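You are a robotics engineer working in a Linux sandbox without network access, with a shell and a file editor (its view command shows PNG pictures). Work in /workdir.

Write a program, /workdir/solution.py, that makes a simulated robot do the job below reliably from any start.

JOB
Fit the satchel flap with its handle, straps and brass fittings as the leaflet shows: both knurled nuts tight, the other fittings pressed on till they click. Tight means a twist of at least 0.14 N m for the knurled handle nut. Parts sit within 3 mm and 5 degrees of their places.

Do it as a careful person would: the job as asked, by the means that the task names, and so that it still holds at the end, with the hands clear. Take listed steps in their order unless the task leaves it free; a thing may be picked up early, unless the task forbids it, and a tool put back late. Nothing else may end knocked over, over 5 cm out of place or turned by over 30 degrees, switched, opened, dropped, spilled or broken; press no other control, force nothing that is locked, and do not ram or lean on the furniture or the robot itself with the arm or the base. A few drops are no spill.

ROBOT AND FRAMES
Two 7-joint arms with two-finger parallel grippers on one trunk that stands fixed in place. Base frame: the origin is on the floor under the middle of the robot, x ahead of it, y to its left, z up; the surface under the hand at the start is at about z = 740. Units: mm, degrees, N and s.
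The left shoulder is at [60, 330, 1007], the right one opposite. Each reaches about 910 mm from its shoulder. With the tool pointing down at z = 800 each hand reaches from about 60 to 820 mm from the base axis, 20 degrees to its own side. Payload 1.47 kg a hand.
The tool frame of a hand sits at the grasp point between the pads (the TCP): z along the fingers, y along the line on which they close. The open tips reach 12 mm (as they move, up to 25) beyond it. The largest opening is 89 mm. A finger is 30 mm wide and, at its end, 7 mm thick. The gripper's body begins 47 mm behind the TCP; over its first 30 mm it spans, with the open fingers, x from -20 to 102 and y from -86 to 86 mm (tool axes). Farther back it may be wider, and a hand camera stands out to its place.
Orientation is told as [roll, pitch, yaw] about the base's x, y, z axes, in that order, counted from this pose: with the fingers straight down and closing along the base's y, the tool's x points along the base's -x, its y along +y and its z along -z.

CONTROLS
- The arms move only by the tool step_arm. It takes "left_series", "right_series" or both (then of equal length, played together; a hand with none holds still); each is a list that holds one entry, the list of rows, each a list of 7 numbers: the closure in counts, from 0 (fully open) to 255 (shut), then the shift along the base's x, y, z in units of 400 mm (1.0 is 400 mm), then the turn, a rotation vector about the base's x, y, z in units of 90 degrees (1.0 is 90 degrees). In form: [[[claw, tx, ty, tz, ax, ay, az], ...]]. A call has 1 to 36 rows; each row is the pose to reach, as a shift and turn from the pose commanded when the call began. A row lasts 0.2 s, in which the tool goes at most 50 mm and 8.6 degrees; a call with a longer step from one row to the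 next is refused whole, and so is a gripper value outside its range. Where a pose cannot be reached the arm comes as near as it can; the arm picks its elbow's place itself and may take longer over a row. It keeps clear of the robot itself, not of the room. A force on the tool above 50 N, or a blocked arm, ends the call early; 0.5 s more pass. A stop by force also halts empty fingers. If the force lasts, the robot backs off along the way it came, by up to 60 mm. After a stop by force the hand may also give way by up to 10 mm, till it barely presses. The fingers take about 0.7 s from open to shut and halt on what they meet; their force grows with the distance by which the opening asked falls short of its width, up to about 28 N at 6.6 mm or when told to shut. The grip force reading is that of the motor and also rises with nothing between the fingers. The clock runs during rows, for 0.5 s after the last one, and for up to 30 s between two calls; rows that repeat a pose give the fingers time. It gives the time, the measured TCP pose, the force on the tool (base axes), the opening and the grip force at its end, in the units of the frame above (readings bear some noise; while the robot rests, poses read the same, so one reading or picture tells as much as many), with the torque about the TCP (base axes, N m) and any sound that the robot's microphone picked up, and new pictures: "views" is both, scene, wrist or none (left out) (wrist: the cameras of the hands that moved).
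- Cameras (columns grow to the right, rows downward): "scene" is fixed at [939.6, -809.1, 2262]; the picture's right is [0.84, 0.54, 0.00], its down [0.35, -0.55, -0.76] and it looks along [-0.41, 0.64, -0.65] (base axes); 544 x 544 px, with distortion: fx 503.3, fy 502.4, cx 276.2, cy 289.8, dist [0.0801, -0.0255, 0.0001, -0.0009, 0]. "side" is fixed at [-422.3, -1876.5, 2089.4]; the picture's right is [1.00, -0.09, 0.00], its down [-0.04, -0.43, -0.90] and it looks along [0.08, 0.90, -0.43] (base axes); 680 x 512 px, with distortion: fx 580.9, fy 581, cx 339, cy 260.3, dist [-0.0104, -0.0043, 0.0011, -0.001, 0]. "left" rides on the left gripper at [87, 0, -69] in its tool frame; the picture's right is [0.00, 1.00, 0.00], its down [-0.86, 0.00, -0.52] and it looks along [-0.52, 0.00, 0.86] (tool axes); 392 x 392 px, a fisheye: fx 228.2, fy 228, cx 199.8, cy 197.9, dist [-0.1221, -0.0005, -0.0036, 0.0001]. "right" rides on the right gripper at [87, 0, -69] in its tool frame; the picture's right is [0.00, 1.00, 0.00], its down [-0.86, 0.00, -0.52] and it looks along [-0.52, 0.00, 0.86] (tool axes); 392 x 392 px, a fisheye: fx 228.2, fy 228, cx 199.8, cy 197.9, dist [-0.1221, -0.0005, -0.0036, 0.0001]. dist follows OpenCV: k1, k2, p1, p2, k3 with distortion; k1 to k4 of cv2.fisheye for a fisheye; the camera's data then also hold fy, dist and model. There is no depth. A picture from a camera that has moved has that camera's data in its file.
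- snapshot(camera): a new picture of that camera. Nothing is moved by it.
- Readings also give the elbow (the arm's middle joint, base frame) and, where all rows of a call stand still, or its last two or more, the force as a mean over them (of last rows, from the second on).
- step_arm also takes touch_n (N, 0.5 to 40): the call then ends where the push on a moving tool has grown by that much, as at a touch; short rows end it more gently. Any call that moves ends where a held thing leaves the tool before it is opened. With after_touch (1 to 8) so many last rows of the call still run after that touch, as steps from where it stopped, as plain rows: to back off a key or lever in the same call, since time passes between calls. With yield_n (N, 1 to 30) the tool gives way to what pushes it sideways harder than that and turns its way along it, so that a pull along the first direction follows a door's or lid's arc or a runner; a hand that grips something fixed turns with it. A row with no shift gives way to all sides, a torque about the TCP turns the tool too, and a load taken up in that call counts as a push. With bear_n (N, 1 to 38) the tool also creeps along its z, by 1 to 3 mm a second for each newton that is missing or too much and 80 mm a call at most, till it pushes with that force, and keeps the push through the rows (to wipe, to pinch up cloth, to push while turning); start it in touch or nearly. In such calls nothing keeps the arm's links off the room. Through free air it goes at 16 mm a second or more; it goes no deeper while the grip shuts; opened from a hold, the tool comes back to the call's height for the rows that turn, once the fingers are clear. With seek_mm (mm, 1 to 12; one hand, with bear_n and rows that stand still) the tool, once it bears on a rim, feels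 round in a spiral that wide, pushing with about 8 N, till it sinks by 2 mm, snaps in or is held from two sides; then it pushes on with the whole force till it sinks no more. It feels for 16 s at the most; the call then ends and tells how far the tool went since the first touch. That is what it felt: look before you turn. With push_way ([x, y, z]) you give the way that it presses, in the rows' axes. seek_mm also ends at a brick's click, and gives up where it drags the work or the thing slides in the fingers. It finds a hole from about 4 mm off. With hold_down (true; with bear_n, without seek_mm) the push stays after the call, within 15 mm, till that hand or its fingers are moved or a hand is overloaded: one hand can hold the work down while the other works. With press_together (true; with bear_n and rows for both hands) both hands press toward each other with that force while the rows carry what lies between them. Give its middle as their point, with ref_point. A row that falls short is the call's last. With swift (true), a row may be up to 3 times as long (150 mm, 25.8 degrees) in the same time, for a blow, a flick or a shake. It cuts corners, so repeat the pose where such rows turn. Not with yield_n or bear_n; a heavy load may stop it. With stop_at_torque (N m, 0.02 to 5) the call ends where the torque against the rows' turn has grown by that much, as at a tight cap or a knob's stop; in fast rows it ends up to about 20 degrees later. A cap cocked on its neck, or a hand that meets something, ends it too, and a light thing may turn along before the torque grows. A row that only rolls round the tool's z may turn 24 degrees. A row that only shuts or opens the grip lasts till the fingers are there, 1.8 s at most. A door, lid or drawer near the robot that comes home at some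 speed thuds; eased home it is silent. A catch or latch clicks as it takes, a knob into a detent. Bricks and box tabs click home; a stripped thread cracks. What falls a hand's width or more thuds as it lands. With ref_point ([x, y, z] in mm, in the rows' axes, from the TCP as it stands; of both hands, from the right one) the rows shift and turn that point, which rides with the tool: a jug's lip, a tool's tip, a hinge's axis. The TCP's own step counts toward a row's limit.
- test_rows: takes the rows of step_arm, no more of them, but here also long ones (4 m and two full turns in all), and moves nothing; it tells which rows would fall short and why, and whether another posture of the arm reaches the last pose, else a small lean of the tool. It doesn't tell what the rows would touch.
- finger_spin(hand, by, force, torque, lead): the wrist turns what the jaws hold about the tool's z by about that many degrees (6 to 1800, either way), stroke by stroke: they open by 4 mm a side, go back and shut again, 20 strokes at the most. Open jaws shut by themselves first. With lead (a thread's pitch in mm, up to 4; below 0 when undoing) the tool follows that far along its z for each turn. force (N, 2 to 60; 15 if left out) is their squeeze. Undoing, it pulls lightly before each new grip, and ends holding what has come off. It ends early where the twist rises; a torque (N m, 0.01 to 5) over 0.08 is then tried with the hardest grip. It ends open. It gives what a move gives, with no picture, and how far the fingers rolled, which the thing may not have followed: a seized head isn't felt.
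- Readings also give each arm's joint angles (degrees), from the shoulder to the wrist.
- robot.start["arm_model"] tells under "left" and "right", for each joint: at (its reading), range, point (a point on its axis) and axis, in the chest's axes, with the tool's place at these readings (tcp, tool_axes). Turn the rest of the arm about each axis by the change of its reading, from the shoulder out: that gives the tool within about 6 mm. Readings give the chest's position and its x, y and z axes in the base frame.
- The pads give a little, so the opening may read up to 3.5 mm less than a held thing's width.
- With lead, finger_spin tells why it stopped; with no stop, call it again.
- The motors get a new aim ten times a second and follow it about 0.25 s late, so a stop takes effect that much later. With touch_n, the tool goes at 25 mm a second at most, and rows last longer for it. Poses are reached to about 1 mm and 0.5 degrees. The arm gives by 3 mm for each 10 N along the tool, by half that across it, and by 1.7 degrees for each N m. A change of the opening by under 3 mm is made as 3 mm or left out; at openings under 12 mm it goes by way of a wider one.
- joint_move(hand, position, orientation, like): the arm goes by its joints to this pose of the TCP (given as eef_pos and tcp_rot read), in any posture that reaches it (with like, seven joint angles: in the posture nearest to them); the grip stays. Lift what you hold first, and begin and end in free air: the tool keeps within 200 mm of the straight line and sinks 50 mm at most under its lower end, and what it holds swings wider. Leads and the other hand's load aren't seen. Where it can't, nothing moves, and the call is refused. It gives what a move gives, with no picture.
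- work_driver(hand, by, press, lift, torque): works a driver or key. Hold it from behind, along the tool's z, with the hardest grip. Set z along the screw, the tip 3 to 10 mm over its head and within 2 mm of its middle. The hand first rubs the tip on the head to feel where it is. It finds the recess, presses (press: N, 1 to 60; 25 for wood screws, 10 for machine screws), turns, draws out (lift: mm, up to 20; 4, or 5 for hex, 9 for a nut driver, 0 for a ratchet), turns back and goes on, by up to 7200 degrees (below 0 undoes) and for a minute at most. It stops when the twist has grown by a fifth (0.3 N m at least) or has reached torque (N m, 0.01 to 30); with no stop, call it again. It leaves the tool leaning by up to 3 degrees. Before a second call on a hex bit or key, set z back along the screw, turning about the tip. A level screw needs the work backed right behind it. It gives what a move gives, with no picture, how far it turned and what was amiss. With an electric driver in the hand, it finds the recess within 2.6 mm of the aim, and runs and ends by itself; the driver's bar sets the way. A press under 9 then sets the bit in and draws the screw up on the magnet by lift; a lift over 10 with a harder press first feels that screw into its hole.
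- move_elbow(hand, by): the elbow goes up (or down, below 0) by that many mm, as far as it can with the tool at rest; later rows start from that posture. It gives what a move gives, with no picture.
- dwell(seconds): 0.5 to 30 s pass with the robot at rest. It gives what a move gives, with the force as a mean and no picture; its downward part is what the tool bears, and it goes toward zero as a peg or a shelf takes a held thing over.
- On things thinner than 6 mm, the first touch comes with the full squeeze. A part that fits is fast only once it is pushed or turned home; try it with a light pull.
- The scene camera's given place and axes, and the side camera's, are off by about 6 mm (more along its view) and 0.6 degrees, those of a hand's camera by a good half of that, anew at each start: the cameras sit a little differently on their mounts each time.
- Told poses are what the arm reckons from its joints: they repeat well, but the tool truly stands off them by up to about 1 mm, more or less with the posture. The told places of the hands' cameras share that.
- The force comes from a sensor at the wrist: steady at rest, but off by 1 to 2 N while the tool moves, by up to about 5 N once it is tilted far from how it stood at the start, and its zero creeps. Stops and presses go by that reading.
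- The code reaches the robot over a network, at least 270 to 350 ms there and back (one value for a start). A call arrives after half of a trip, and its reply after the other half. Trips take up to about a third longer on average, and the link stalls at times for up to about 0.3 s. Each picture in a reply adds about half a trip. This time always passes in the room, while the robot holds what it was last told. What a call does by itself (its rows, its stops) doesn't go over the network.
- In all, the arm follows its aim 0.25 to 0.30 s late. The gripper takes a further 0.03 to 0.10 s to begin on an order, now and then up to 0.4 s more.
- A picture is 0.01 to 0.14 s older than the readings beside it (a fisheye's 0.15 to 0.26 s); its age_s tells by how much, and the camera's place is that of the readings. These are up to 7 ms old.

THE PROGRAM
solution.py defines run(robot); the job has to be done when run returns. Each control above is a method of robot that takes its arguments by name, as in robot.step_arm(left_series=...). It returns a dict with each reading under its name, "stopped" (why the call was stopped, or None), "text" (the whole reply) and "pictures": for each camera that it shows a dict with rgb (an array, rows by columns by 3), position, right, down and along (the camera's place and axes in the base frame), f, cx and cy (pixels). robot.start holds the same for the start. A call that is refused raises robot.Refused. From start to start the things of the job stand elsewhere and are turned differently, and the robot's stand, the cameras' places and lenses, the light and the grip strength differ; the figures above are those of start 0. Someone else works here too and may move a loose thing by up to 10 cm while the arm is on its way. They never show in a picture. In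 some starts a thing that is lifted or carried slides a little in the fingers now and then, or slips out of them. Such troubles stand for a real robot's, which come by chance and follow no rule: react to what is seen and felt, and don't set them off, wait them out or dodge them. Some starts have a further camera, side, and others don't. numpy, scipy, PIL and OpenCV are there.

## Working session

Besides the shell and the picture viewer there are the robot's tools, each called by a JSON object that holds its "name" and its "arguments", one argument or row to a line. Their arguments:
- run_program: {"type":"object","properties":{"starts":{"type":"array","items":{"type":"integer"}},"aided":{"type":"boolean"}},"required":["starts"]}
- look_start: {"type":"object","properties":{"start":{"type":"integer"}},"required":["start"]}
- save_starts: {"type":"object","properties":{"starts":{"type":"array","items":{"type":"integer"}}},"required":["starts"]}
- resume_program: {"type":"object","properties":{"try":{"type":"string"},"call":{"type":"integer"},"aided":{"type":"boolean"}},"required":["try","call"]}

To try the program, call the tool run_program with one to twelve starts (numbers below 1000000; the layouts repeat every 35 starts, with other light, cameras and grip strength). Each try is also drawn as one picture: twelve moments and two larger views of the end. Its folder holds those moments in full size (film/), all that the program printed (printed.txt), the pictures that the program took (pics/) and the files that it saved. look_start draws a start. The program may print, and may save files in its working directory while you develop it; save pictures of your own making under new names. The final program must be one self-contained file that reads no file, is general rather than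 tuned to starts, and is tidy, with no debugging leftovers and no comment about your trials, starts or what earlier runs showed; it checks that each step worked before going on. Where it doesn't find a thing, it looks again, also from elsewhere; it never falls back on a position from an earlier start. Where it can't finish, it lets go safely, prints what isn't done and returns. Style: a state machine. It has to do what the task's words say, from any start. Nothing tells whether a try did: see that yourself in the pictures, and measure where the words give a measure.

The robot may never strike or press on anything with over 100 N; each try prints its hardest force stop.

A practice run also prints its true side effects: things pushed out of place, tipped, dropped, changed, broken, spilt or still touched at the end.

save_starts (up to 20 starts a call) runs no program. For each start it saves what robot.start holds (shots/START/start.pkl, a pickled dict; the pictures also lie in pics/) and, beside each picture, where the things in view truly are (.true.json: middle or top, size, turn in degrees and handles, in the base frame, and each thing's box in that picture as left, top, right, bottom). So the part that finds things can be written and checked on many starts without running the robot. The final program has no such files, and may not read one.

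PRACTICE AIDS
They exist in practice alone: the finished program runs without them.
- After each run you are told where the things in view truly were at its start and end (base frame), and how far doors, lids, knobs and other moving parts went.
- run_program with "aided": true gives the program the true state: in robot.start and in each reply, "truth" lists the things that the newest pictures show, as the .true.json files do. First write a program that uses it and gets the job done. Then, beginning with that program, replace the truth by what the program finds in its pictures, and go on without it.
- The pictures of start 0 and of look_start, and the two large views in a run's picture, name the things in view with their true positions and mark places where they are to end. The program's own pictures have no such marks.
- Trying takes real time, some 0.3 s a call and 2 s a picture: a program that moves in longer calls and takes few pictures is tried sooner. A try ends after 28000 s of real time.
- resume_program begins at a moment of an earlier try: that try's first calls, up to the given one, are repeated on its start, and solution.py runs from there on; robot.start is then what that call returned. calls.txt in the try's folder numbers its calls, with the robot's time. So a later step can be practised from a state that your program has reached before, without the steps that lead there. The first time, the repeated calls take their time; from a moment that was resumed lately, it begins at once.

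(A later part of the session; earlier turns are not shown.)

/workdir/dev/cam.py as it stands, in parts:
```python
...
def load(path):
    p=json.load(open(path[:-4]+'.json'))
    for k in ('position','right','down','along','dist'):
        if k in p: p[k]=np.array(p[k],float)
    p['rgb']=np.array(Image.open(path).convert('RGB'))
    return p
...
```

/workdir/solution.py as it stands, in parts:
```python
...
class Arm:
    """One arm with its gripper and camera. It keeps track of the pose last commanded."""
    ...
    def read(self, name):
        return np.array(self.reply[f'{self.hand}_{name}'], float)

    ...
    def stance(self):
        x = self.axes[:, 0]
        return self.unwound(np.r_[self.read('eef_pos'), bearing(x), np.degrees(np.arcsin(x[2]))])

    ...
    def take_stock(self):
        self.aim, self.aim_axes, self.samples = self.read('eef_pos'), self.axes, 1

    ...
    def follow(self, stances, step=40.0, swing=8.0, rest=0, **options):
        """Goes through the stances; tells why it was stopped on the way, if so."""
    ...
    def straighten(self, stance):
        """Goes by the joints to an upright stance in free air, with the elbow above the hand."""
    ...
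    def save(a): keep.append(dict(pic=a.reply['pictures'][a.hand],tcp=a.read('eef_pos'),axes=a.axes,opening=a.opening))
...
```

View /tmp/a.png

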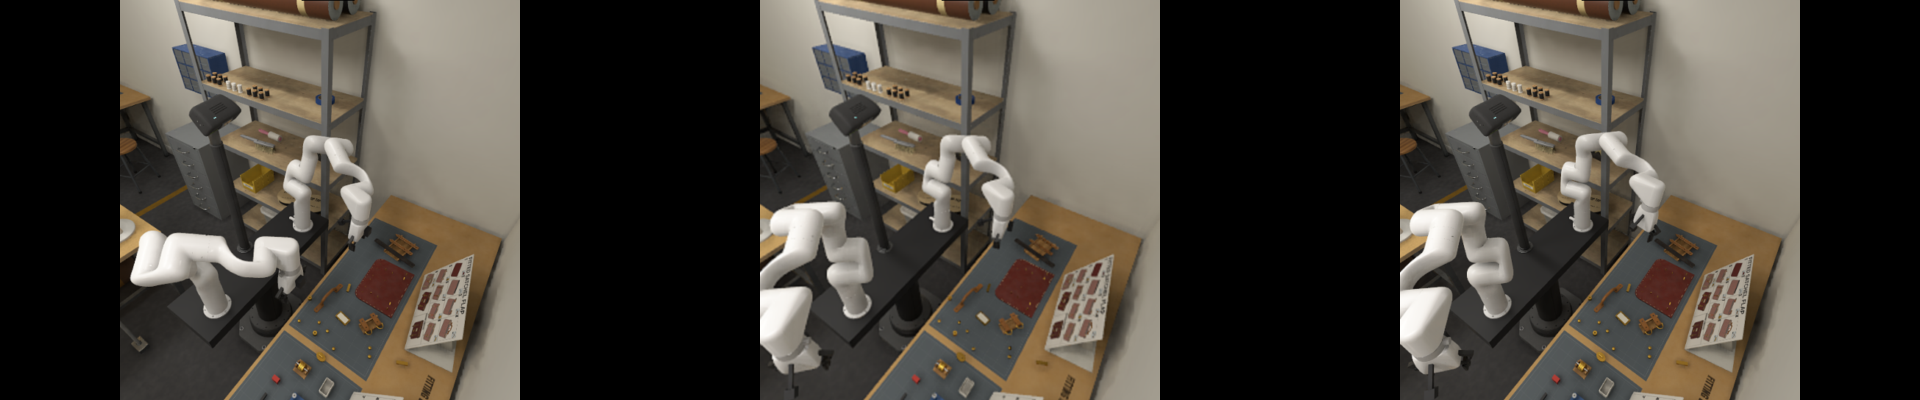

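```bash
cd /workdir; cat > dev/s2.py <<'E'
def run(robot):
    L,R=Arm(robot,'left'),Arm(robot,'right')
    def sh(a): print(a.stance.round(),a.read('joint angles').round(),a.read('elbow').round(),a.reply['text'][:0])
    R.straighten(np.array([300,-620,1060,-45,0.])); sh(R)
    L.straighten(np.array([380,330,1060,0,0.])); sh(L); print(L.reply['text'][:300])
    L.straighten(np.array([380,330,1060,0,0.])); sh(L)
    L.straighten(np.array([480,300,1045,0,0.])); sh(L)
    L.reply=robot.joint_move(hand='left',position=[480,300,1045],orientation=[0,0,180],like=[4,0,0,115,0,65,0]); sh(L)
E
cat dev/p[0-9]_*.py dev/s2.py > solution.py; python3 - <<'E'
import pickle
for s in range(20):
    d=pickle.load(open(f'/workdir/shots/{s}/start.pkl','rb')); print(s,d['left_joint angles'],d['left_elbow'],d['right_joint angles'][:3],list(d['pictures']))
E
```

```text
0 [-83.7, -24.5, 58.4, 123.7, 21.9, 71.1, 144.8] [94.0, 228.8, 1285.0] [20.9, 3.8, 15.0] ['scene', 'right', 'left', 'side']
1 [48.6, -29.1, -39.9, 127.0, -18.7, 76.9, -163.2] [14.1, 433.0, 1283.1] [26.7, -4.1, 4.2] ['scene', 'right', 'left', 'side']
2 [39.0, -17.0, -14.9, 123.0, -4.5, 73.5, -154.0] [40.1, 363.8, 1302.0] [55.0, -10.0, -25.4] ['scene', 'right', 'left', 'side']
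3 [40.8, -17.3, -33.4, 123.5, -10.0, 71.4, -168.2] [44.1, 382.0, 1300.1] [46.1, -15.2, -8.1] ['scene', 'right', 'left', 'side']
4 [36.6, -25.0, -16.1, 125.3, -6.9, 78.7, -156.8] [6.0, 388.0, 1293.9] [41.6, -7.2, -13.0] ['scene', 'right', 'left', 'side']
5 [58.9, -37.9, -33.0, 124.7, -19.5, 88.5, -147.7] [9.0, 469.0, 1265.1] [26.3, -2.5, 5.4] ['scene', 'right', 'left', 'side']
6 [38.7, -17.4, -14.4, 117.1, -4.3, 79.8, -154.2] [37.9, 364.8, 1301.9] [84.5, -25.1, -49.7] ['scene', 'right', 'left', 'side']
7 [37.5, -21.6, -15.2, 120.3, -5.6, 80.6, -155.8] [20.1, 377.9, 1298.0] [83.3, -17.8, -50.1] ['scene', 'right', 'left', 'side']
8 [39.9, -13.3, -13.4, 114.0, -3.1, 78.9, -152.5] [54.2, 350.9, 1304.1] [77.2, -17.4, -58.0] ['scene', 'right', 'left', 'side']
9 [38.4, -19.9, -15.5, 122.7, -5.4, 76.5, -155.0] [27.9, 373.0, 1300.0] [75.1, -11.5, -57.6] ['scene', 'right', 'left', 'side']
10 [-54.7, -48.5, 39.5, 125.2, 28.7, 95.3, 156.8] [-24.0, 154.0, 1232.0] [49.4, -16.8, -11.4] ['scene', 'right', 'left', 'side']
11 [-67.5, -38.1, 43.1, 120.2, 25.0, 89.6, 148.7] [36.0, 177.1, 1261.1] [30.2, 0.6, 3.8] ['scene', 'right', 'left', 'side']
12 [34.8, -12.5, -14.8, 125.1, -3.4, 67.0, -158.4] [56.9, 348.9, 1304.0] [82.0, -28.8, -47.4] ['scene', 'right', 'left', 'side']
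13 [42.4, -18.1, -35.8, 128.9, -11.3, 66.4, -167.3] [44.0, 387.0, 1299.0] [8.2, 4.5, 21.8] ['scene', 'right', 'left', 'side']
14 [38.0, -21.3, -15.9, 124.7, -5.9, 76.0, -155.4] [21.9, 378.1, 1298.0] [22.1, -3.4, 0.2] ['scene', 'right', 'left', 'side']
15 [30.1, -7.4, -17.3, 119.7, -2.4, 67.4, -166.2] [78.0, 337.0, 1304.1] [47.9, -18.8, -11.1] ['scene', 'right', 'left', 'side']
16 [34.7, -29.6, -16.5, 127.1, -8.2, 81.6, -158.7] [-14.1, 400.0, 1287.0] [84.6, -23.9, -49.3] ['scene', 'right', 'left', 'side']
17 [36.3, -25.6, -16.1, 124.8, -7.0, 79.9, -157.1] [3.2, 390.0, 1292.9] [82.3, -25.1, -51.5] ['scene', 'right', 'left', 'side']
18 [99.9, -22.0, -75.0, 117.4, -22.6, 70.0, -145.9] [126.9, 416.9, 1284.0] [81.2, -28.7, -49.6] ['scene', 'right', 'left', 'side']
19 [75.6, -30.9, -57.2, 124.2, -26.5, 75.4, -150.3] [71.0, 463.0, 1273.0] [27.2, -5.1, 2.7] ['scene', 'right', 'left', 'side']
```

{"name": "run_program", "arguments": {
  "starts": [18]
}}

```text
start 18: the program ran to its end; ended at 14 s after 5 calls; force stops 0; side effects: none; picture: runs/018_start18/film.png
truly, at the start (base frame, mm): satchel flap middle [662.0, 231.0, 753.0], turned -90.0 degrees; handle bar middle [615.0, 444.0, 756.0], turned -12.0 degrees; pointed strap middle [629.0, 503.0, 756.0], turned -102.0 degrees; pointed strap middle [641.0, 561.0, 756.0], turned -102.0 degrees; ring tab middle [720.0, 27.0, 758.0], turned -29.0 degrees; ring tab middle [691.0, -25.0, 758.0], turned -29.0 degrees; rolled handle middle [470.0, 8.0, 765.0], turned -98.0 degrees; knurled handle nut middle [519.0, -177.0, 748.0], turned -178.0 degrees; strap keeper middle [523.0, 108.0, 744.0], turned 106.0 degrees; knurled handle nut middle [399.0, -52.0, 748.0], turned 148.0 degrees; strap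 keeper middle [884.0, -67.0, 744.0], turned 26.0 degrees; rivet cap middle [623.0, -182.0, 745.0], turned 146.0 degrees; rivet cap middle [558.0, -135.0, 745.0], turned 135.0 degrees; rivet cap middle [763.0, -122.0, 745.0], turned 2.0 degrees; rivet cap middle [505.0, -123.0, 745.0], turned -62.0 degrees; rivet cap middle [425.0, -170.0, 745.0], turned 138.0 degrees
truly, at the end (base frame, mm): satchel flap middle [662.0, 231.0, 753.0], turned -90.0 degrees; handle bar middle [615.0, 444.0, 756.0], turned -12.0 degrees; pointed strap middle [629.0, 503.0, 756.0], turned -102.0 degrees; pointed strap middle [641.0, 561.0, 756.0], turned -102.0 degrees; ring tab middle [720.0, 27.0, 758.0], turned -29.0 degrees; ring tab middle [691.0, -25.0, 758.0], turned -29.0 degrees; rolled handle middle [470.0, 8.0, 765.0], turned -98.0 degrees; knurled handle nut middle [519.0, -177.0, 748.0], turned -178.0 degrees; strap keeper middle [523.0, 108.0, 744.0], turned 106.0 degrees; knurled handle nut middle [399.0, -52.0, 748.0], turned 148.0 degrees; strap keeper middle [884.0, -67.0, 744.0], turned 26.0 degrees; rivet cap middle [748.0, -90.0, 745.0], turned -20.0 degrees; rivet cap middle [623.0, -182.0, 745.0], turned 146.0 degrees; rivet cap middle [558.0, -135.0, 745.0], turned 135.0 degrees; rivet cap middle [763.0, -122.0, 745.0], turned 2.0 degrees; rivet cap middle [505.0, -123.0, 745.0], turned -62.0 degrees
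[ 300. -620. 1060.  -45.   -0.] [-49. -20.  -1. 122.  -0.  78.  -5.] [  26. -293. 1300.] 
[ 4.940e+02  2.130e+02  1.001e+03 -1.620e+02  1.000e+00] [  94.  -20.  -72.  116.  -18.   71. -132.] [ 115.  410. 1288.] 
time: 6.1
left_eef_pos: [494.0, 213.3, 1000.8]
left_tcp_rot: [-1.5, 0.8, 18.1]
left_ft_force: [-0.4, -0.1, -0.1]
left_wrist_torque: [0.03, -0.05, 0.0]
left_gripper_width: 88.9
left_gripper_force: 0.0
left_joint angles: [93.9, -19.7, -71.5, 116.4, -18.1, 70.6, -132.4]
left_elbow: [114.9, 409.9, 1288.
[ 489.  222. 1008. -152.    2.] [  88.  -21.  -67.  117.  -18.   71. -123.] [ 106.  417. 1288.] 
[ 4.950e+02  2.120e+02  1.017e+03 -1.450e+02  1.000e+00] [  88.  -17.  -67.  115.  -14.   71. -118.] [ 107.  398. 1293.] 
[ 480.  300. 1045.    0.    0.] [  4. -11.  -0. 116.   0.  75.   4.] [  54.  331. 1305.]
```

```bash
cd /workdir; cat runs/018_start18/calls.txt; sed -i "s/a.reply\['text'\]\[:0\]/a.reply['stopped'],a.reply['text'][-200:].replace(chr(10),' | ')/; s/; print(L.reply\['text'\]\[:300\])//" dev/s2.py; cat dev/p[0-9]_*.py dev/s2.py > solution.py; ls shots/18/pics; python3 - <<'E'
from PIL import Image
import glob
a=[Image.open(f) for f in sorted(glob.glob('/workdir/shots/18/pics/*.png'))]
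o=Image.new('RGB',(1900,1100));
import pickle,numpy as np
d=pickle.load(open('/workdir/shots/18/start.pkl','rb'))['pictures']
o.paste(Image.fromarray(d['scene']['rgb']).resize((1088,1088),Image.BICUBIC),(0,0)); o.paste(Image.fromarray(d['side']['rgb']).crop((150,0,556,512)).resize((812,1024),Image.BICUBIC),(1088,0)); o.save('/tmp/a.png')
E
```

```text
1 3.6 s joint_move
2 6.1 s joint_move
3 7.8 s joint_move
4 10.1 s joint_move
5 13.5 s joint_move
000_left.json
000_left.png
000_left.true.json
000_right.json
000_right.png
000_right.true.json
000_scene.json
000_scene.png
000_scene.true.json
000_side.json
000_side.png
000_side.true.json
```

View /tmp/a.png

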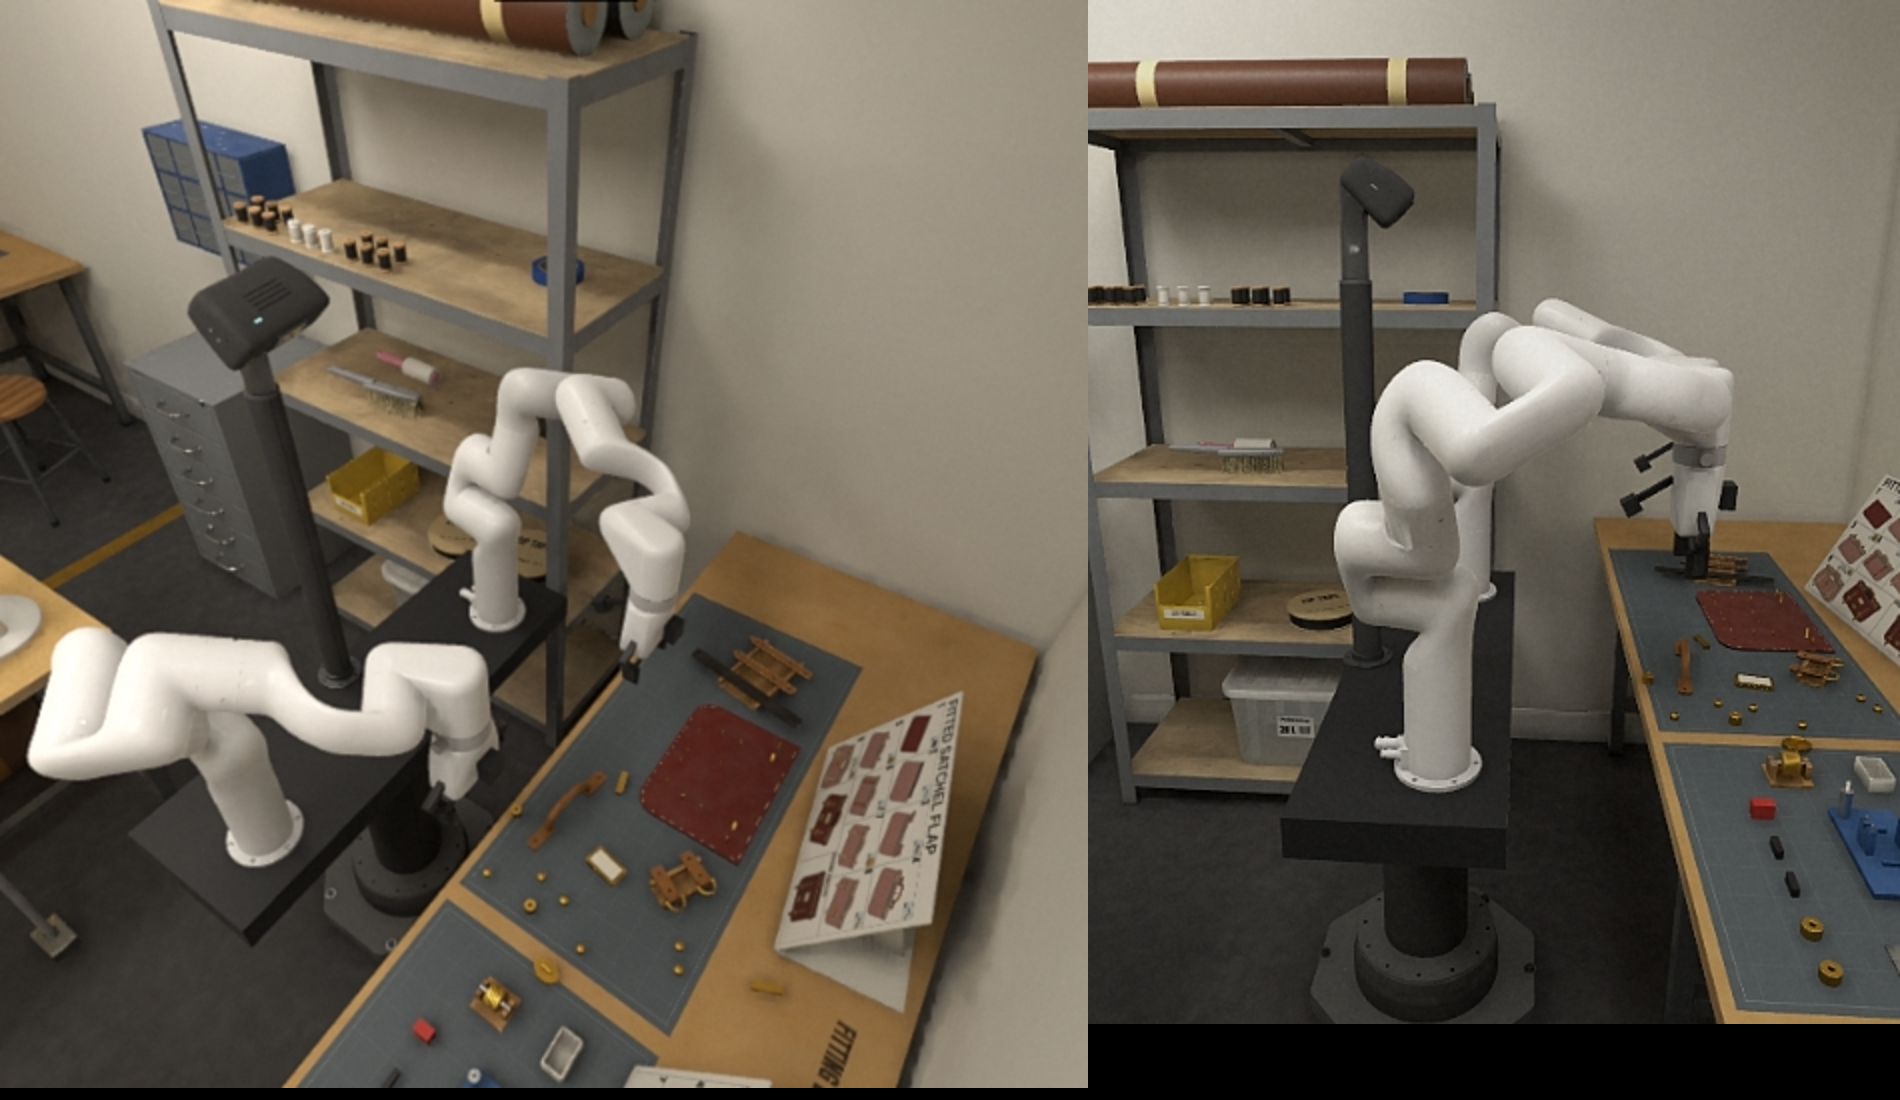

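{"name": "run_program", "arguments": {
  "starts": [18]
}}

```text
start 18: the program ran to its end; ended at 14 s after 5 calls; force stops 0; side effects: none; picture: runs/019_start18/film.png
truly, at the start (base frame, mm): satchel flap middle [662.0, 231.0, 753.0], turned -90.0 degrees; handle bar middle [615.0, 444.0, 756.0], turned -12.0 degrees; pointed strap middle [629.0, 503.0, 756.0], turned -102.0 degrees; pointed strap middle [641.0, 561.0, 756.0], turned -102.0 degrees; ring tab middle [720.0, 27.0, 758.0], turned -29.0 degrees; ring tab middle [691.0, -25.0, 758.0], turned -29.0 degrees; rolled handle middle [470.0, 8.0, 765.0], turned -98.0 degrees; knurled handle nut middle [519.0, -177.0, 748.0], turned -178.0 degrees; strap keeper middle [523.0, 108.0, 744.0], turned 106.0 degrees; knurled handle nut middle [399.0, -52.0, 748.0], turned 148.0 degrees; strap keeper middle [884.0, -67.0, 744.0], turned 26.0 degrees; rivet cap middle [623.0, -182.0, 745.0], turned 146.0 degrees; rivet cap middle [558.0, -135.0, 745.0], turned 135.0 degrees; rivet cap middle [763.0, -122.0, 745.0], turned 2.0 degrees; rivet cap middle [505.0, -123.0, 745.0], turned -62.0 degrees; rivet cap middle [425.0, -170.0, 745.0], turned 138.0 degrees
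truly, at the end (base frame, mm): satchel flap middle [662.0, 231.0, 753.0], turned -90.0 degrees; handle bar middle [615.0, 444.0, 756.0], turned -12.0 degrees; pointed strap middle [629.0, 503.0, 756.0], turned -102.0 degrees; pointed strap middle [641.0, 561.0, 756.0], turned -102.0 degrees; ring tab middle [720.0, 27.0, 758.0], turned -29.0 degrees; ring tab middle [691.0, -25.0, 758.0], turned -29.0 degrees; rolled handle middle [470.0, 8.0, 765.0], turned -98.0 degrees; knurled handle nut middle [519.0, -177.0, 748.0], turned -178.0 degrees; strap keeper middle [523.0, 108.0, 744.0], turned 106.0 degrees; knurled handle nut middle [399.0, -52.0, 748.0], turned 148.0 degrees; strap keeper middle [884.0, -67.0, 744.0], turned 26.0 degrees; rivet cap middle [748.0, -90.0, 745.0], turned -20.0 degrees; rivet cap middle [623.0, -182.0, 745.0], turned 146.0 degrees; rivet cap middle [558.0, -135.0, 745.0], turned 135.0 degrees; rivet cap middle [763.0, -122.0, 745.0], turned 2.0 degrees; rivet cap middle [505.0, -123.0, 745.0], turned -62.0 degrees
[ 300. -620. 1060.  -45.   -0.] [-49. -20.  -1. 122.  -0.  78.  -5.] [  26. -293. 1300.] None right_joint angles: [-48.8, -19.9, -1.3, 121.7, -0.4, 78.2, -4.9] | right_elbow: [26.0, -293.0, 1300.0] | chest position: [0.0, 0.1, 1007.1] | chest axes: [[1.0, 0.0, 0.0], [0.0, 1.0, 0.0], [0.0, 0.0, 1.0]]
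[ 4.940e+02  2.130e+02  1.001e+03 -1.620e+02  1.000e+00] [  94.  -20.  -72.  116.  -18.   71. -132.] [ 115.  410. 1288.] stopped (left hand): the arm was blocked (forearm on something outside); the commanded pose is now the measured one s: [[1.0, 0.0, 0.0001], [0.0, 1.0, -0.0001], [-0.0001, 0.0001, 1.0]] | stops so far: 1 | stopped (left hand): the arm was blocked (forearm on something outside); the commanded pose is now the measured one
[ 489.  222. 1008. -152.    2.] [  88.  -21.  -67.  117.  -18.   71. -123.] [ 106.  417. 1288.] stopped (left hand): the arm was blocked (forearm on something outside); the commanded pose is now the measured one s: [[1.0, 0.0, -0.0005], [0.0, 1.0, 0.0003], [0.0005, -0.0003, 1.0]] | stops so far: 2 | stopped (left hand): the arm was blocked (forearm on something outside); the commanded pose is now the measured one
[ 4.950e+02  2.120e+02  1.017e+03 -1.450e+02  1.000e+00] [  88.  -17.  -67.  115.  -14.   71. -118.] [ 107.  398. 1293.] stopped (left hand): the arm was blocked (forearm on something outside); the commanded pose is now the measured one 0001, 0.0001, 1.0]] | hardest press of base, trunk or arm so far: 56 N | stops so far: 3 | stopped (left hand): the arm was blocked (forearm on something outside); the commanded pose is now the measured one
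[ 480.  300. 1045.    0.    0.] [  4. -11.  -0. 116.   0.  75.   4.] [  54.  331. 1305.] None  | right_elbow: [26.0, -293.0, 1300.0] | chest position: [0.0, 0.1, 1007.1] | chest axes: [[1.0, 0.0, 0.0], [0.0, 1.0, 0.0], [0.0, 0.0, 1.0]] | hardest press of base, trunk or arm so far: 56 N | stops so far: 3
```

```bash
cd /workdir; python3 - <<'E'
from PIL import Image
import pickle,numpy as np
o=Image.new('RGB',(1900,1520))
for s in range(20):
    d=pickle.load(open(f'/workdir/shots/{s}/start.pkl','rb'))['pictures']
    o.paste(Image.fromarray(d['scene']['rgb']).resize((380,380),Image.BICUBIC),(380*(s%5),380*(s//5)))
    print(s,np.round(d['scene']['position']),np.round(d['scene']['along'],2),np.round(d['side']['position']))
o.save('/tmp/a.png')
E
```

```text
0 [ 940. -809. 2262.] [-0.41  0.64 -0.65] [ -422. -1876.  2089.]
1 [ 889. -148. 2316.] [-0.43  0.37 -0.82] [ -554. -1744.  1378.]
2 [  802. -1071.  2152.] [-0.38  0.68 -0.62] [  -16. -1650.  1743.]
3 [ 680. -438. 2274.] [-0.33  0.5  -0.8 ] [   64. -1339.  1312.]
4 [ 686. -434. 2234.] [-0.35  0.52 -0.78] [ -324. -1621.  1792.]
5 [ 832.  419. 2327.] [-0.25 -0.16 -0.95] [ -756. -2547.  1764.]
6 [ 631. -385. 2334.] [-0.32  0.47 -0.83] [ -392. -1731.  1395.]
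7 [ 860. -606. 2048.] [-0.4   0.61 -0.69] [ -344. -1427.  1330.]
8 [ 760. -703. 1943.] [-0.37  0.65 -0.67] [-1442. -2405.  1652.]
9 [  592. -1898.  1443.] [-0.32  0.92 -0.21] [ -315. -2654.  1518.]
10 [  756. -1054.  2313.] [-0.35  0.66 -0.66] [ -245. -1378.  1722.]
11 [ 812. -339. 2202.] [-0.38  0.5  -0.78] [ -626. -2406.  1965.]
12 [ 785. -866. 2345.] [-0.38  0.61 -0.69] [ -265. -1420.  1316.]
13 [ 679. -449. 2304.] [-0.33  0.51 -0.79] [ -400. -2136.  1448.]
14 [ 815. -348. 2233.] [-0.39  0.48 -0.78] [  -36. -2093.  1519.]
15 [ 965. -962. 2173.] [-0.43  0.65 -0.62] [  -50. -1343.  1602.]
16 [ 457. -918. 2015.] [-0.22  0.72 -0.66] [-1104. -2462.  1681.]
17 [  337. -1210.  1642.] [-0.15  0.88 -0.44] [ -295. -2069.  1859.]
18 [ 874. -649. 2038.] [-0.41  0.6  -0.69] [  167. -1375.  1449.]
19 [ -27.   16. 1492.] [ 0.57  0.12 -0.81] [ 758. -792. 1688.]
```

View /tmp/a.png

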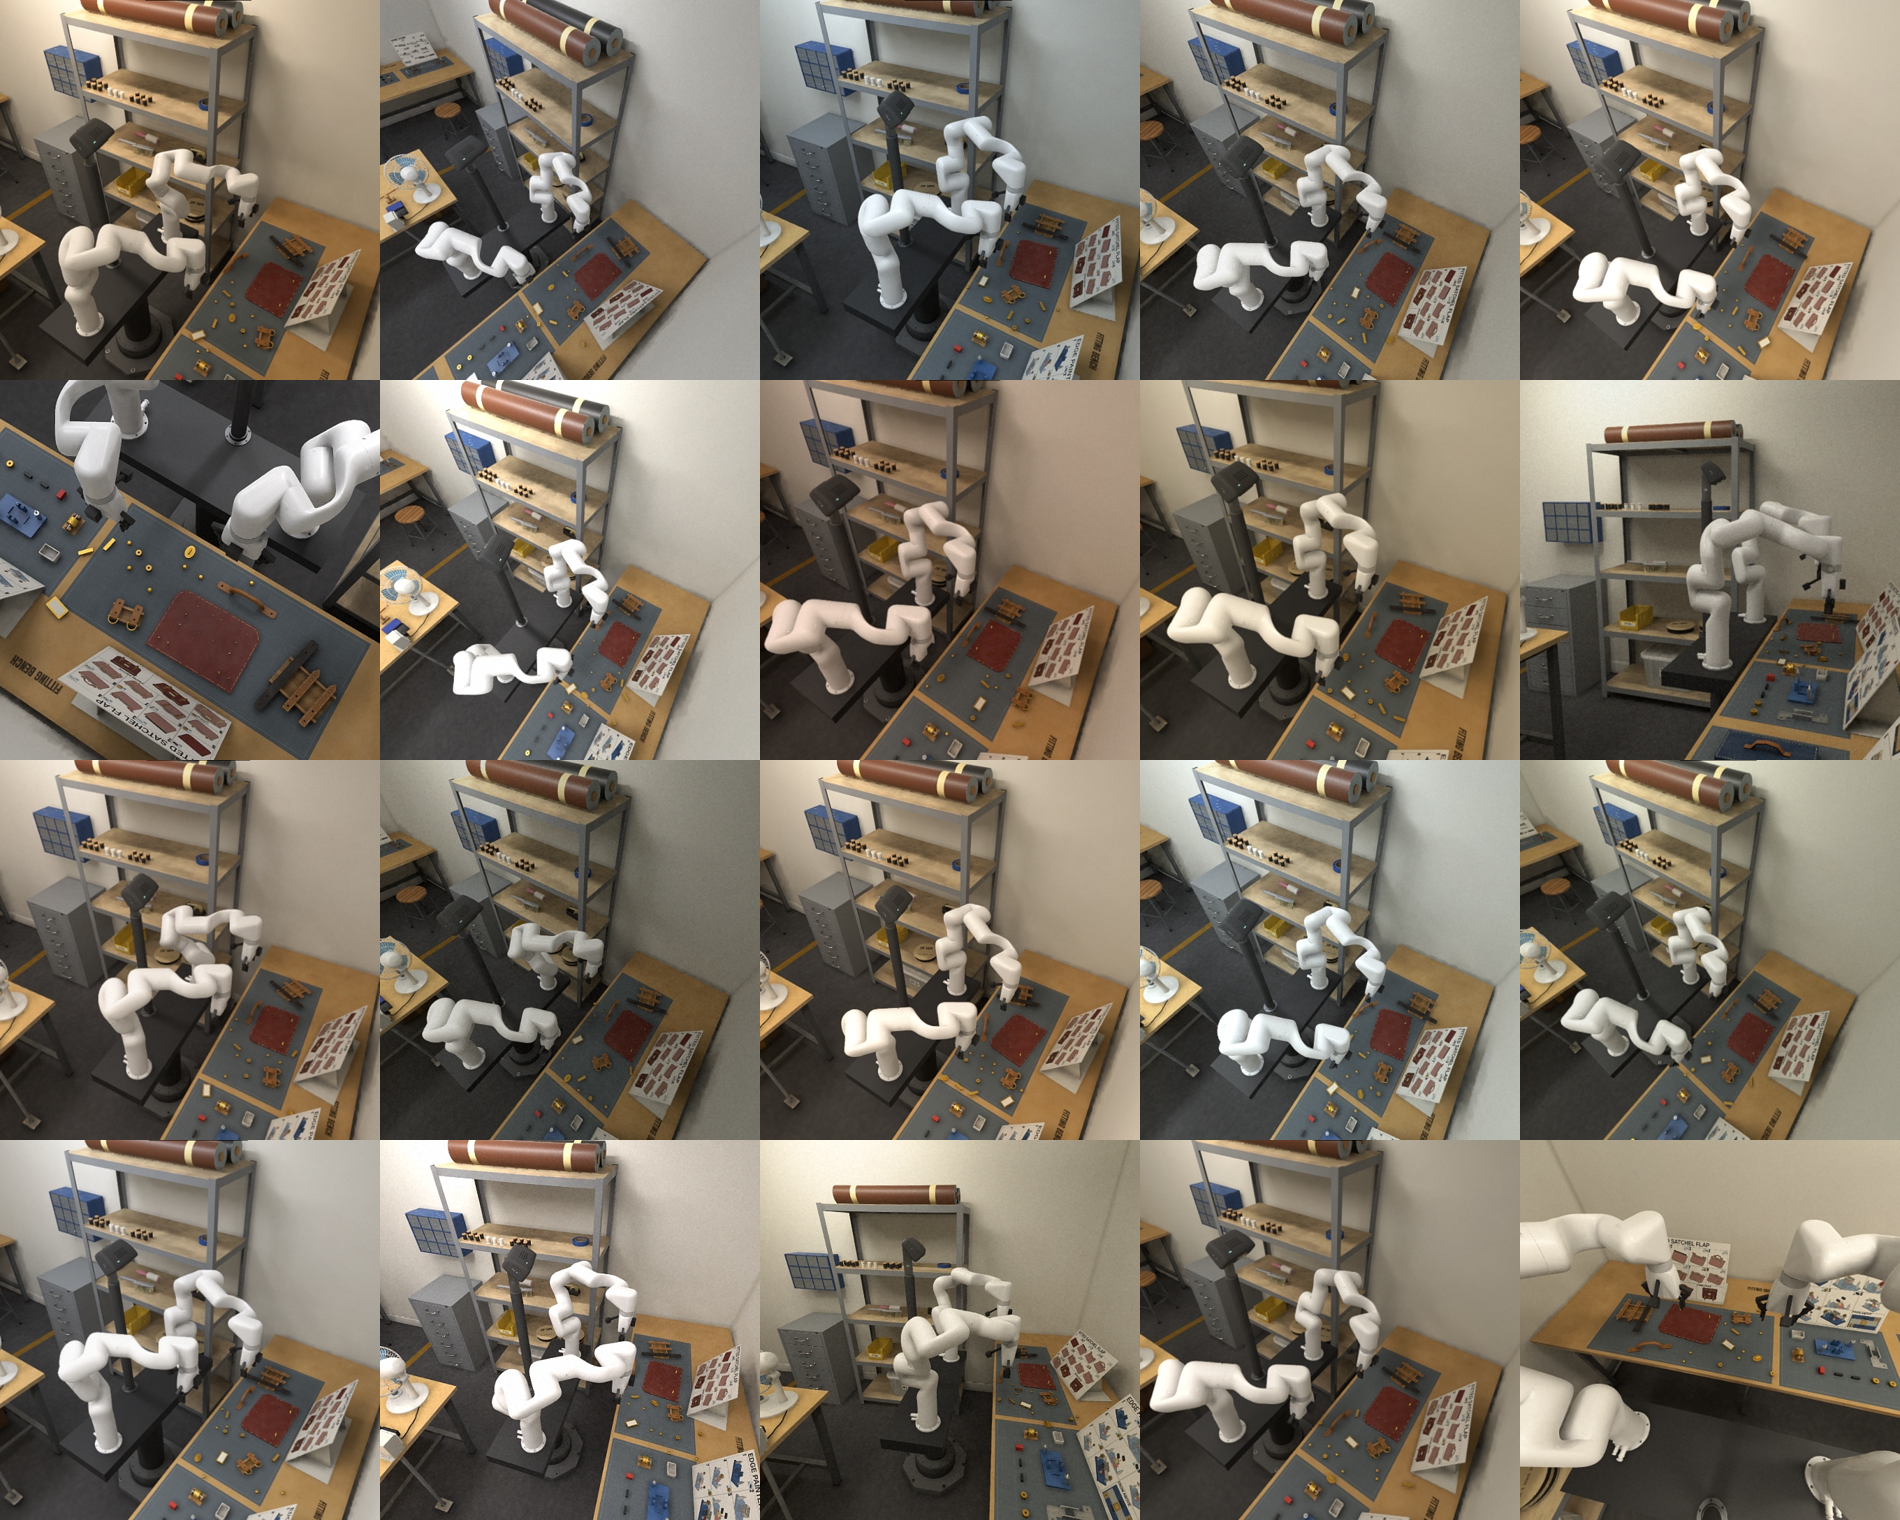

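```bash
cd /workdir; cat > /tmp/tri.py <<'E'
import pickle,numpy as np,cv2
np.set_printoptions(suppress=True,precision=1)
def ray(p,uv):
    K=np.array([[p['f'],0,p['cx']],[0,p['fy'],p['cy']],[0,0,1]]); n=cv2.undistortPoints(np.array([[uv]],float),K,np.array(p['dist'],float))[0,0]
    d=n[0]*np.array(p['right'])+n[1]*np.array(p['down'])+np.array(p['along']); return np.array(p['position']),d/np.linalg.norm(d)
def tri(*R):
    A=sum(np.eye(3)-np.outer(d,d) for o,d in R); b=sum((np.eye(3)-np.outer(d,d))@o for o,d in R); x=np.linalg.solve(A,b); return x,[np.linalg.norm(np.cross(x-o,d)).round() for o,d in R]
def onz(r,z): o,d=r; return o+d*(z-o[2])/d[2]
if __name__=='__main__':
    P=pickle.load(open('/workdir/shots/18/start.pkl','rb'))['pictures']
    sc=lambda x,y: ray(P['scene'],(x/2-.25,y/2-.25)); si=lambda x,y: ray(P['side'],((x-1088)/2+150-.25,y/2-.25))
    print('top front right',tri(sc(566,80),si(1495,103)))
    print('table left front',onz(sc(738,532),740),onz(si(1596,519),740))
    print('mat left front',onz(sc(697,594),740), 'mat left back',onz(sc(862,667),740),'right front',onz(sc(458,883),740),'table back',onz(sc(1038,651),740))
    print('foot',onz(sc(556,745),0))
    print('camera',tri(sc(606,603),si(1632,503)),tri(sc(606,603),si(1643,463)))
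E
python3 /tmp/tri.py; python3 -c "
import pickle,numpy as np
d=pickle.load(open('/workdir/shots/18/start.pkl','rb')); print(d['arm_model']['left'])"; python3 - <<'E'
from PIL import Image
import pickle,numpy as np
o=Image.new('RGB',(1900,1300))
for k,(s,c,b) in enumerate([(18,'side',(280,100,530,330)),(3,'side',None),(12,'side',None),(9,'scene',(200,100,544,444))]):
    d=pickle.load(open(f'/workdir/shots/{s}/start.pkl','rb'))['pictures']; im=Image.fromarray(d[c]['rgb'])
    if b: im=im.crop(b)
    f=650/im.size[1]; o.paste(im.resize((int(im.size[0]*f),650),Image.BICUBIC),(950*(k%2),650*(k//2)))
o.save('/tmp/a.png')
E
```

```text
top front right (array([  95.2,  521.3, 1750.5]), [np.float64(7.0), np.float64(7.0)])
table left front [394.7 889.2 740. ] [373.5 923.4 740. ]
mat left front [411.3 628.1 740. ] mat left back [798.1 625.4 740. ] right front [ 392.1 -226.3  740. ] table back [1085.7  879.5  740. ]
foot [ 89.9 517.3   0. ]
camera (array([377.7, 262. , 985.3]), [np.float64(9.0), np.float64(9.0)]) (array([ 400.1,  201.3, 1070.8]), [np.float64(9.0), np.float64(9.0)])
{'at': [99.93, -22.0, -75.05, 117.43, -22.64, 70.03, -145.9], 'range': [[-175.0, 175.0], [-116.0, 118.0], [-175.0, 175.0], [-3.0, 181.0], [-175.0, 175.0], [-95.0, 178.0], [-175.0, 175.0]], 'point': [[60.0, 330.0, 0.0], [60.0, 330.0, 0.0], [78.9, 438.1, 271.7], [126.7, 417.0, 276.7], [430.2, 247.6, 227.0], [430.2, 247.6, 227.0], [493.2, 204.9, 130.1]], 'axis': [[0.0, 0.0, -1.0], [0.985, -0.1724, 0.0], [-0.0646, -0.369, -0.9272], [0.4085, 0.8379, -0.3619], [-0.7783, 0.5269, 0.3414], [0.5606, 0.8281, -0.0002], [0.0, 0.0002, 1.0]], 'slides': [False, False, False, False, False, False, False], 'tcp': [493.2, 204.9, -19.7], 'tool_axes': [[-1.0, 0.0, 0.0], [0.0, 1.0, -0.0002], [0.0, -0.0002, -1.0]]}
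```

View /tmp/a.png

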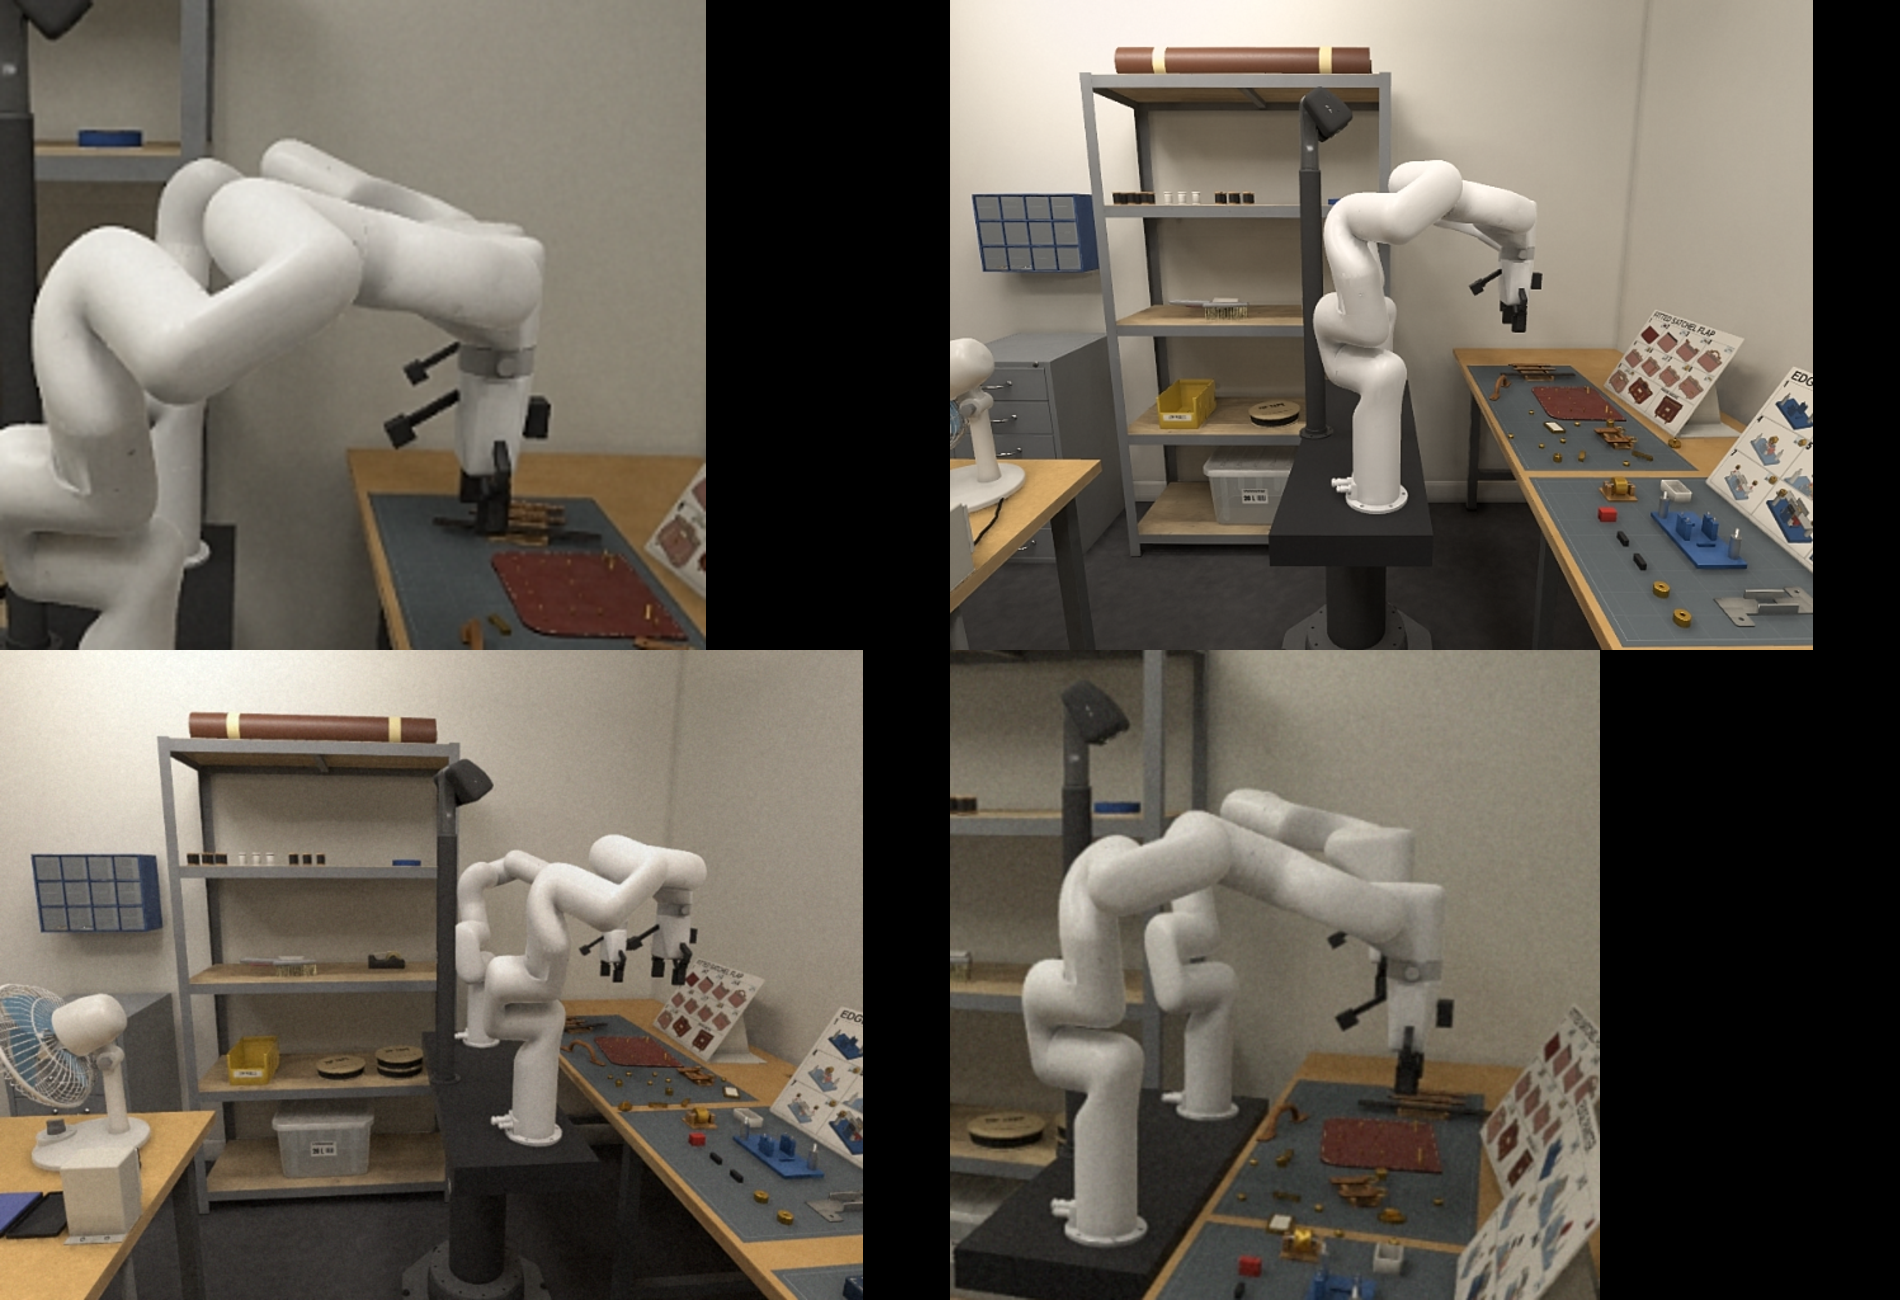

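```bash
cd /workdir; cat > dev/s2.py <<'E'
import pickle
def run(robot):
    L,R=Arm(robot,'left'),Arm(robot,'right'); log=[]
    def sh(a,tag=''):
        log.append((tag,a.stance,a.read('joint angles'),a.read('elbow')))
        if a.reply['stopped']: print(len(log),a.reply['stopped'])
    R.straighten(np.array([300,-620,1060,-45,0.]))
    sh(L,'start'); L.reply=robot.move_elbow(hand='left',by=60); L.take_stock(); sh(L,'up'); print(L.reply['text'][-250:])
    ways=[(500,300,900,0,0),(640,560,840,-10,0),(640,560,790,-10,0),(700,231,800,-90,0),(700,231,800,90,0),(700,20,840,-29,0),(700,120,800,-90,0),
      (470,8,850,80,0),(700,231,850,90,0),(400,-52,840,-48,0),(700,300,820,130,0),(520,-177,840,-48,0),(700,150,820,-140,0),(440,300,840,90,0),(440,300,840,-90,0),(500,300,900,0,0),(760,-50,850,-28,30),(500,0,850,-36,30),(500,300,900,0,0)]
    for like in ([4,0,0,115,0,65,0],[-60,-20,55,115,18,65,0]):
        L.reply=robot.joint_move(hand='left',position=[480,300,1000],orientation=[0,0,180],like=like); L.take_stock(); sh(L,'jm')
        for w in ways:
            L.follow(np.array(w,float)); sh(L)
    pickle.dump(log,open('log.pkl','wb'))
E
cat dev/p[0-9]_*.py dev/s2.py > solution.py
```

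```text
(no output)
```

{"name": "run_program", "arguments": {
  "starts": [18]
}}

```text
start 18: the program ran to its end; ended at 165 s after 54 calls; force stops 0; side effects: none; picture: runs/020_start18/film.png
truly, at the start (base frame, mm): satchel flap middle [662.0, 231.0, 753.0], turned -90.0 degrees; handle bar middle [615.0, 444.0, 756.0], turned -12.0 degrees; pointed strap middle [629.0, 503.0, 756.0], turned -102.0 degrees; pointed strap middle [641.0, 561.0, 756.0], turned -102.0 degrees; ring tab middle [720.0, 27.0, 758.0], turned -29.0 degrees; ring tab middle [691.0, -25.0, 758.0], turned -29.0 degrees; rolled handle middle [470.0, 8.0, 765.0], turned -98.0 degrees; knurled handle nut middle [519.0, -177.0, 748.0], turned -178.0 degrees; strap keeper middle [523.0, 108.0, 744.0], turned 106.0 degrees; knurled handle nut middle [399.0, -52.0, 748.0], turned 148.0 degrees; strap keeper middle [884.0, -67.0, 744.0], turned 26.0 degrees; rivet cap middle [623.0, -182.0, 745.0], turned 146.0 degrees; rivet cap middle [558.0, -135.0, 745.0], turned 135.0 degrees; rivet cap middle [763.0, -122.0, 745.0], turned 2.0 degrees; rivet cap middle [505.0, -123.0, 745.0], turned -62.0 degrees; rivet cap middle [425.0, -170.0, 745.0], turned 138.0 degrees
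truly, at the end (base frame, mm): satchel flap middle [662.0, 231.0, 753.0], turned -90.0 degrees; handle bar middle [615.0, 444.0, 756.0], turned -12.0 degrees; pointed strap middle [629.0, 503.0, 756.0], turned -102.0 degrees; pointed strap middle [641.0, 561.0, 756.0], turned -102.0 degrees; ring tab middle [720.0, 27.0, 758.0], turned -29.0 degrees; ring tab middle [691.0, -25.0, 758.0], turned -29.0 degrees; rolled handle middle [470.0, 8.0, 765.0], turned -98.0 degrees; knurled handle nut middle [519.0, -177.0, 748.0], turned -178.0 degrees; strap keeper middle [523.0, 108.0, 744.0], turned 106.0 degrees; knurled handle nut middle [399.0, -52.0, 748.0], turned 148.0 degrees; strap keeper middle [884.0, -67.0, 744.0], turned 26.0 degrees; rivet cap middle [748.0, -90.0, 745.0], turned -20.0 degrees; rivet cap middle [623.0, -182.0, 745.0], turned 146.0 degrees; rivet cap middle [558.0, -135.0, 745.0], turned 135.0 degrees; rivet cap middle [763.0, -122.0, 745.0], turned 2.0 degrees; rivet cap middle [505.0, -123.0, 745.0], turned -62.0 degrees
ight_gripper_width: 88.9
right_gripper_force: 0.0
right_joint angles: [-48.8, -20.0, -1.4, 121.7, -0.5, 78.3, -5.0]
right_elbow: [26.0, -293.0, 1300.0]
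chest position: [0.0, 0.1, 1007.1]
chest axes: [[1.0, 0.0, 0.0], [0.0, 1.0, 0.0], [0.0, 0.0, 1.0]]
```

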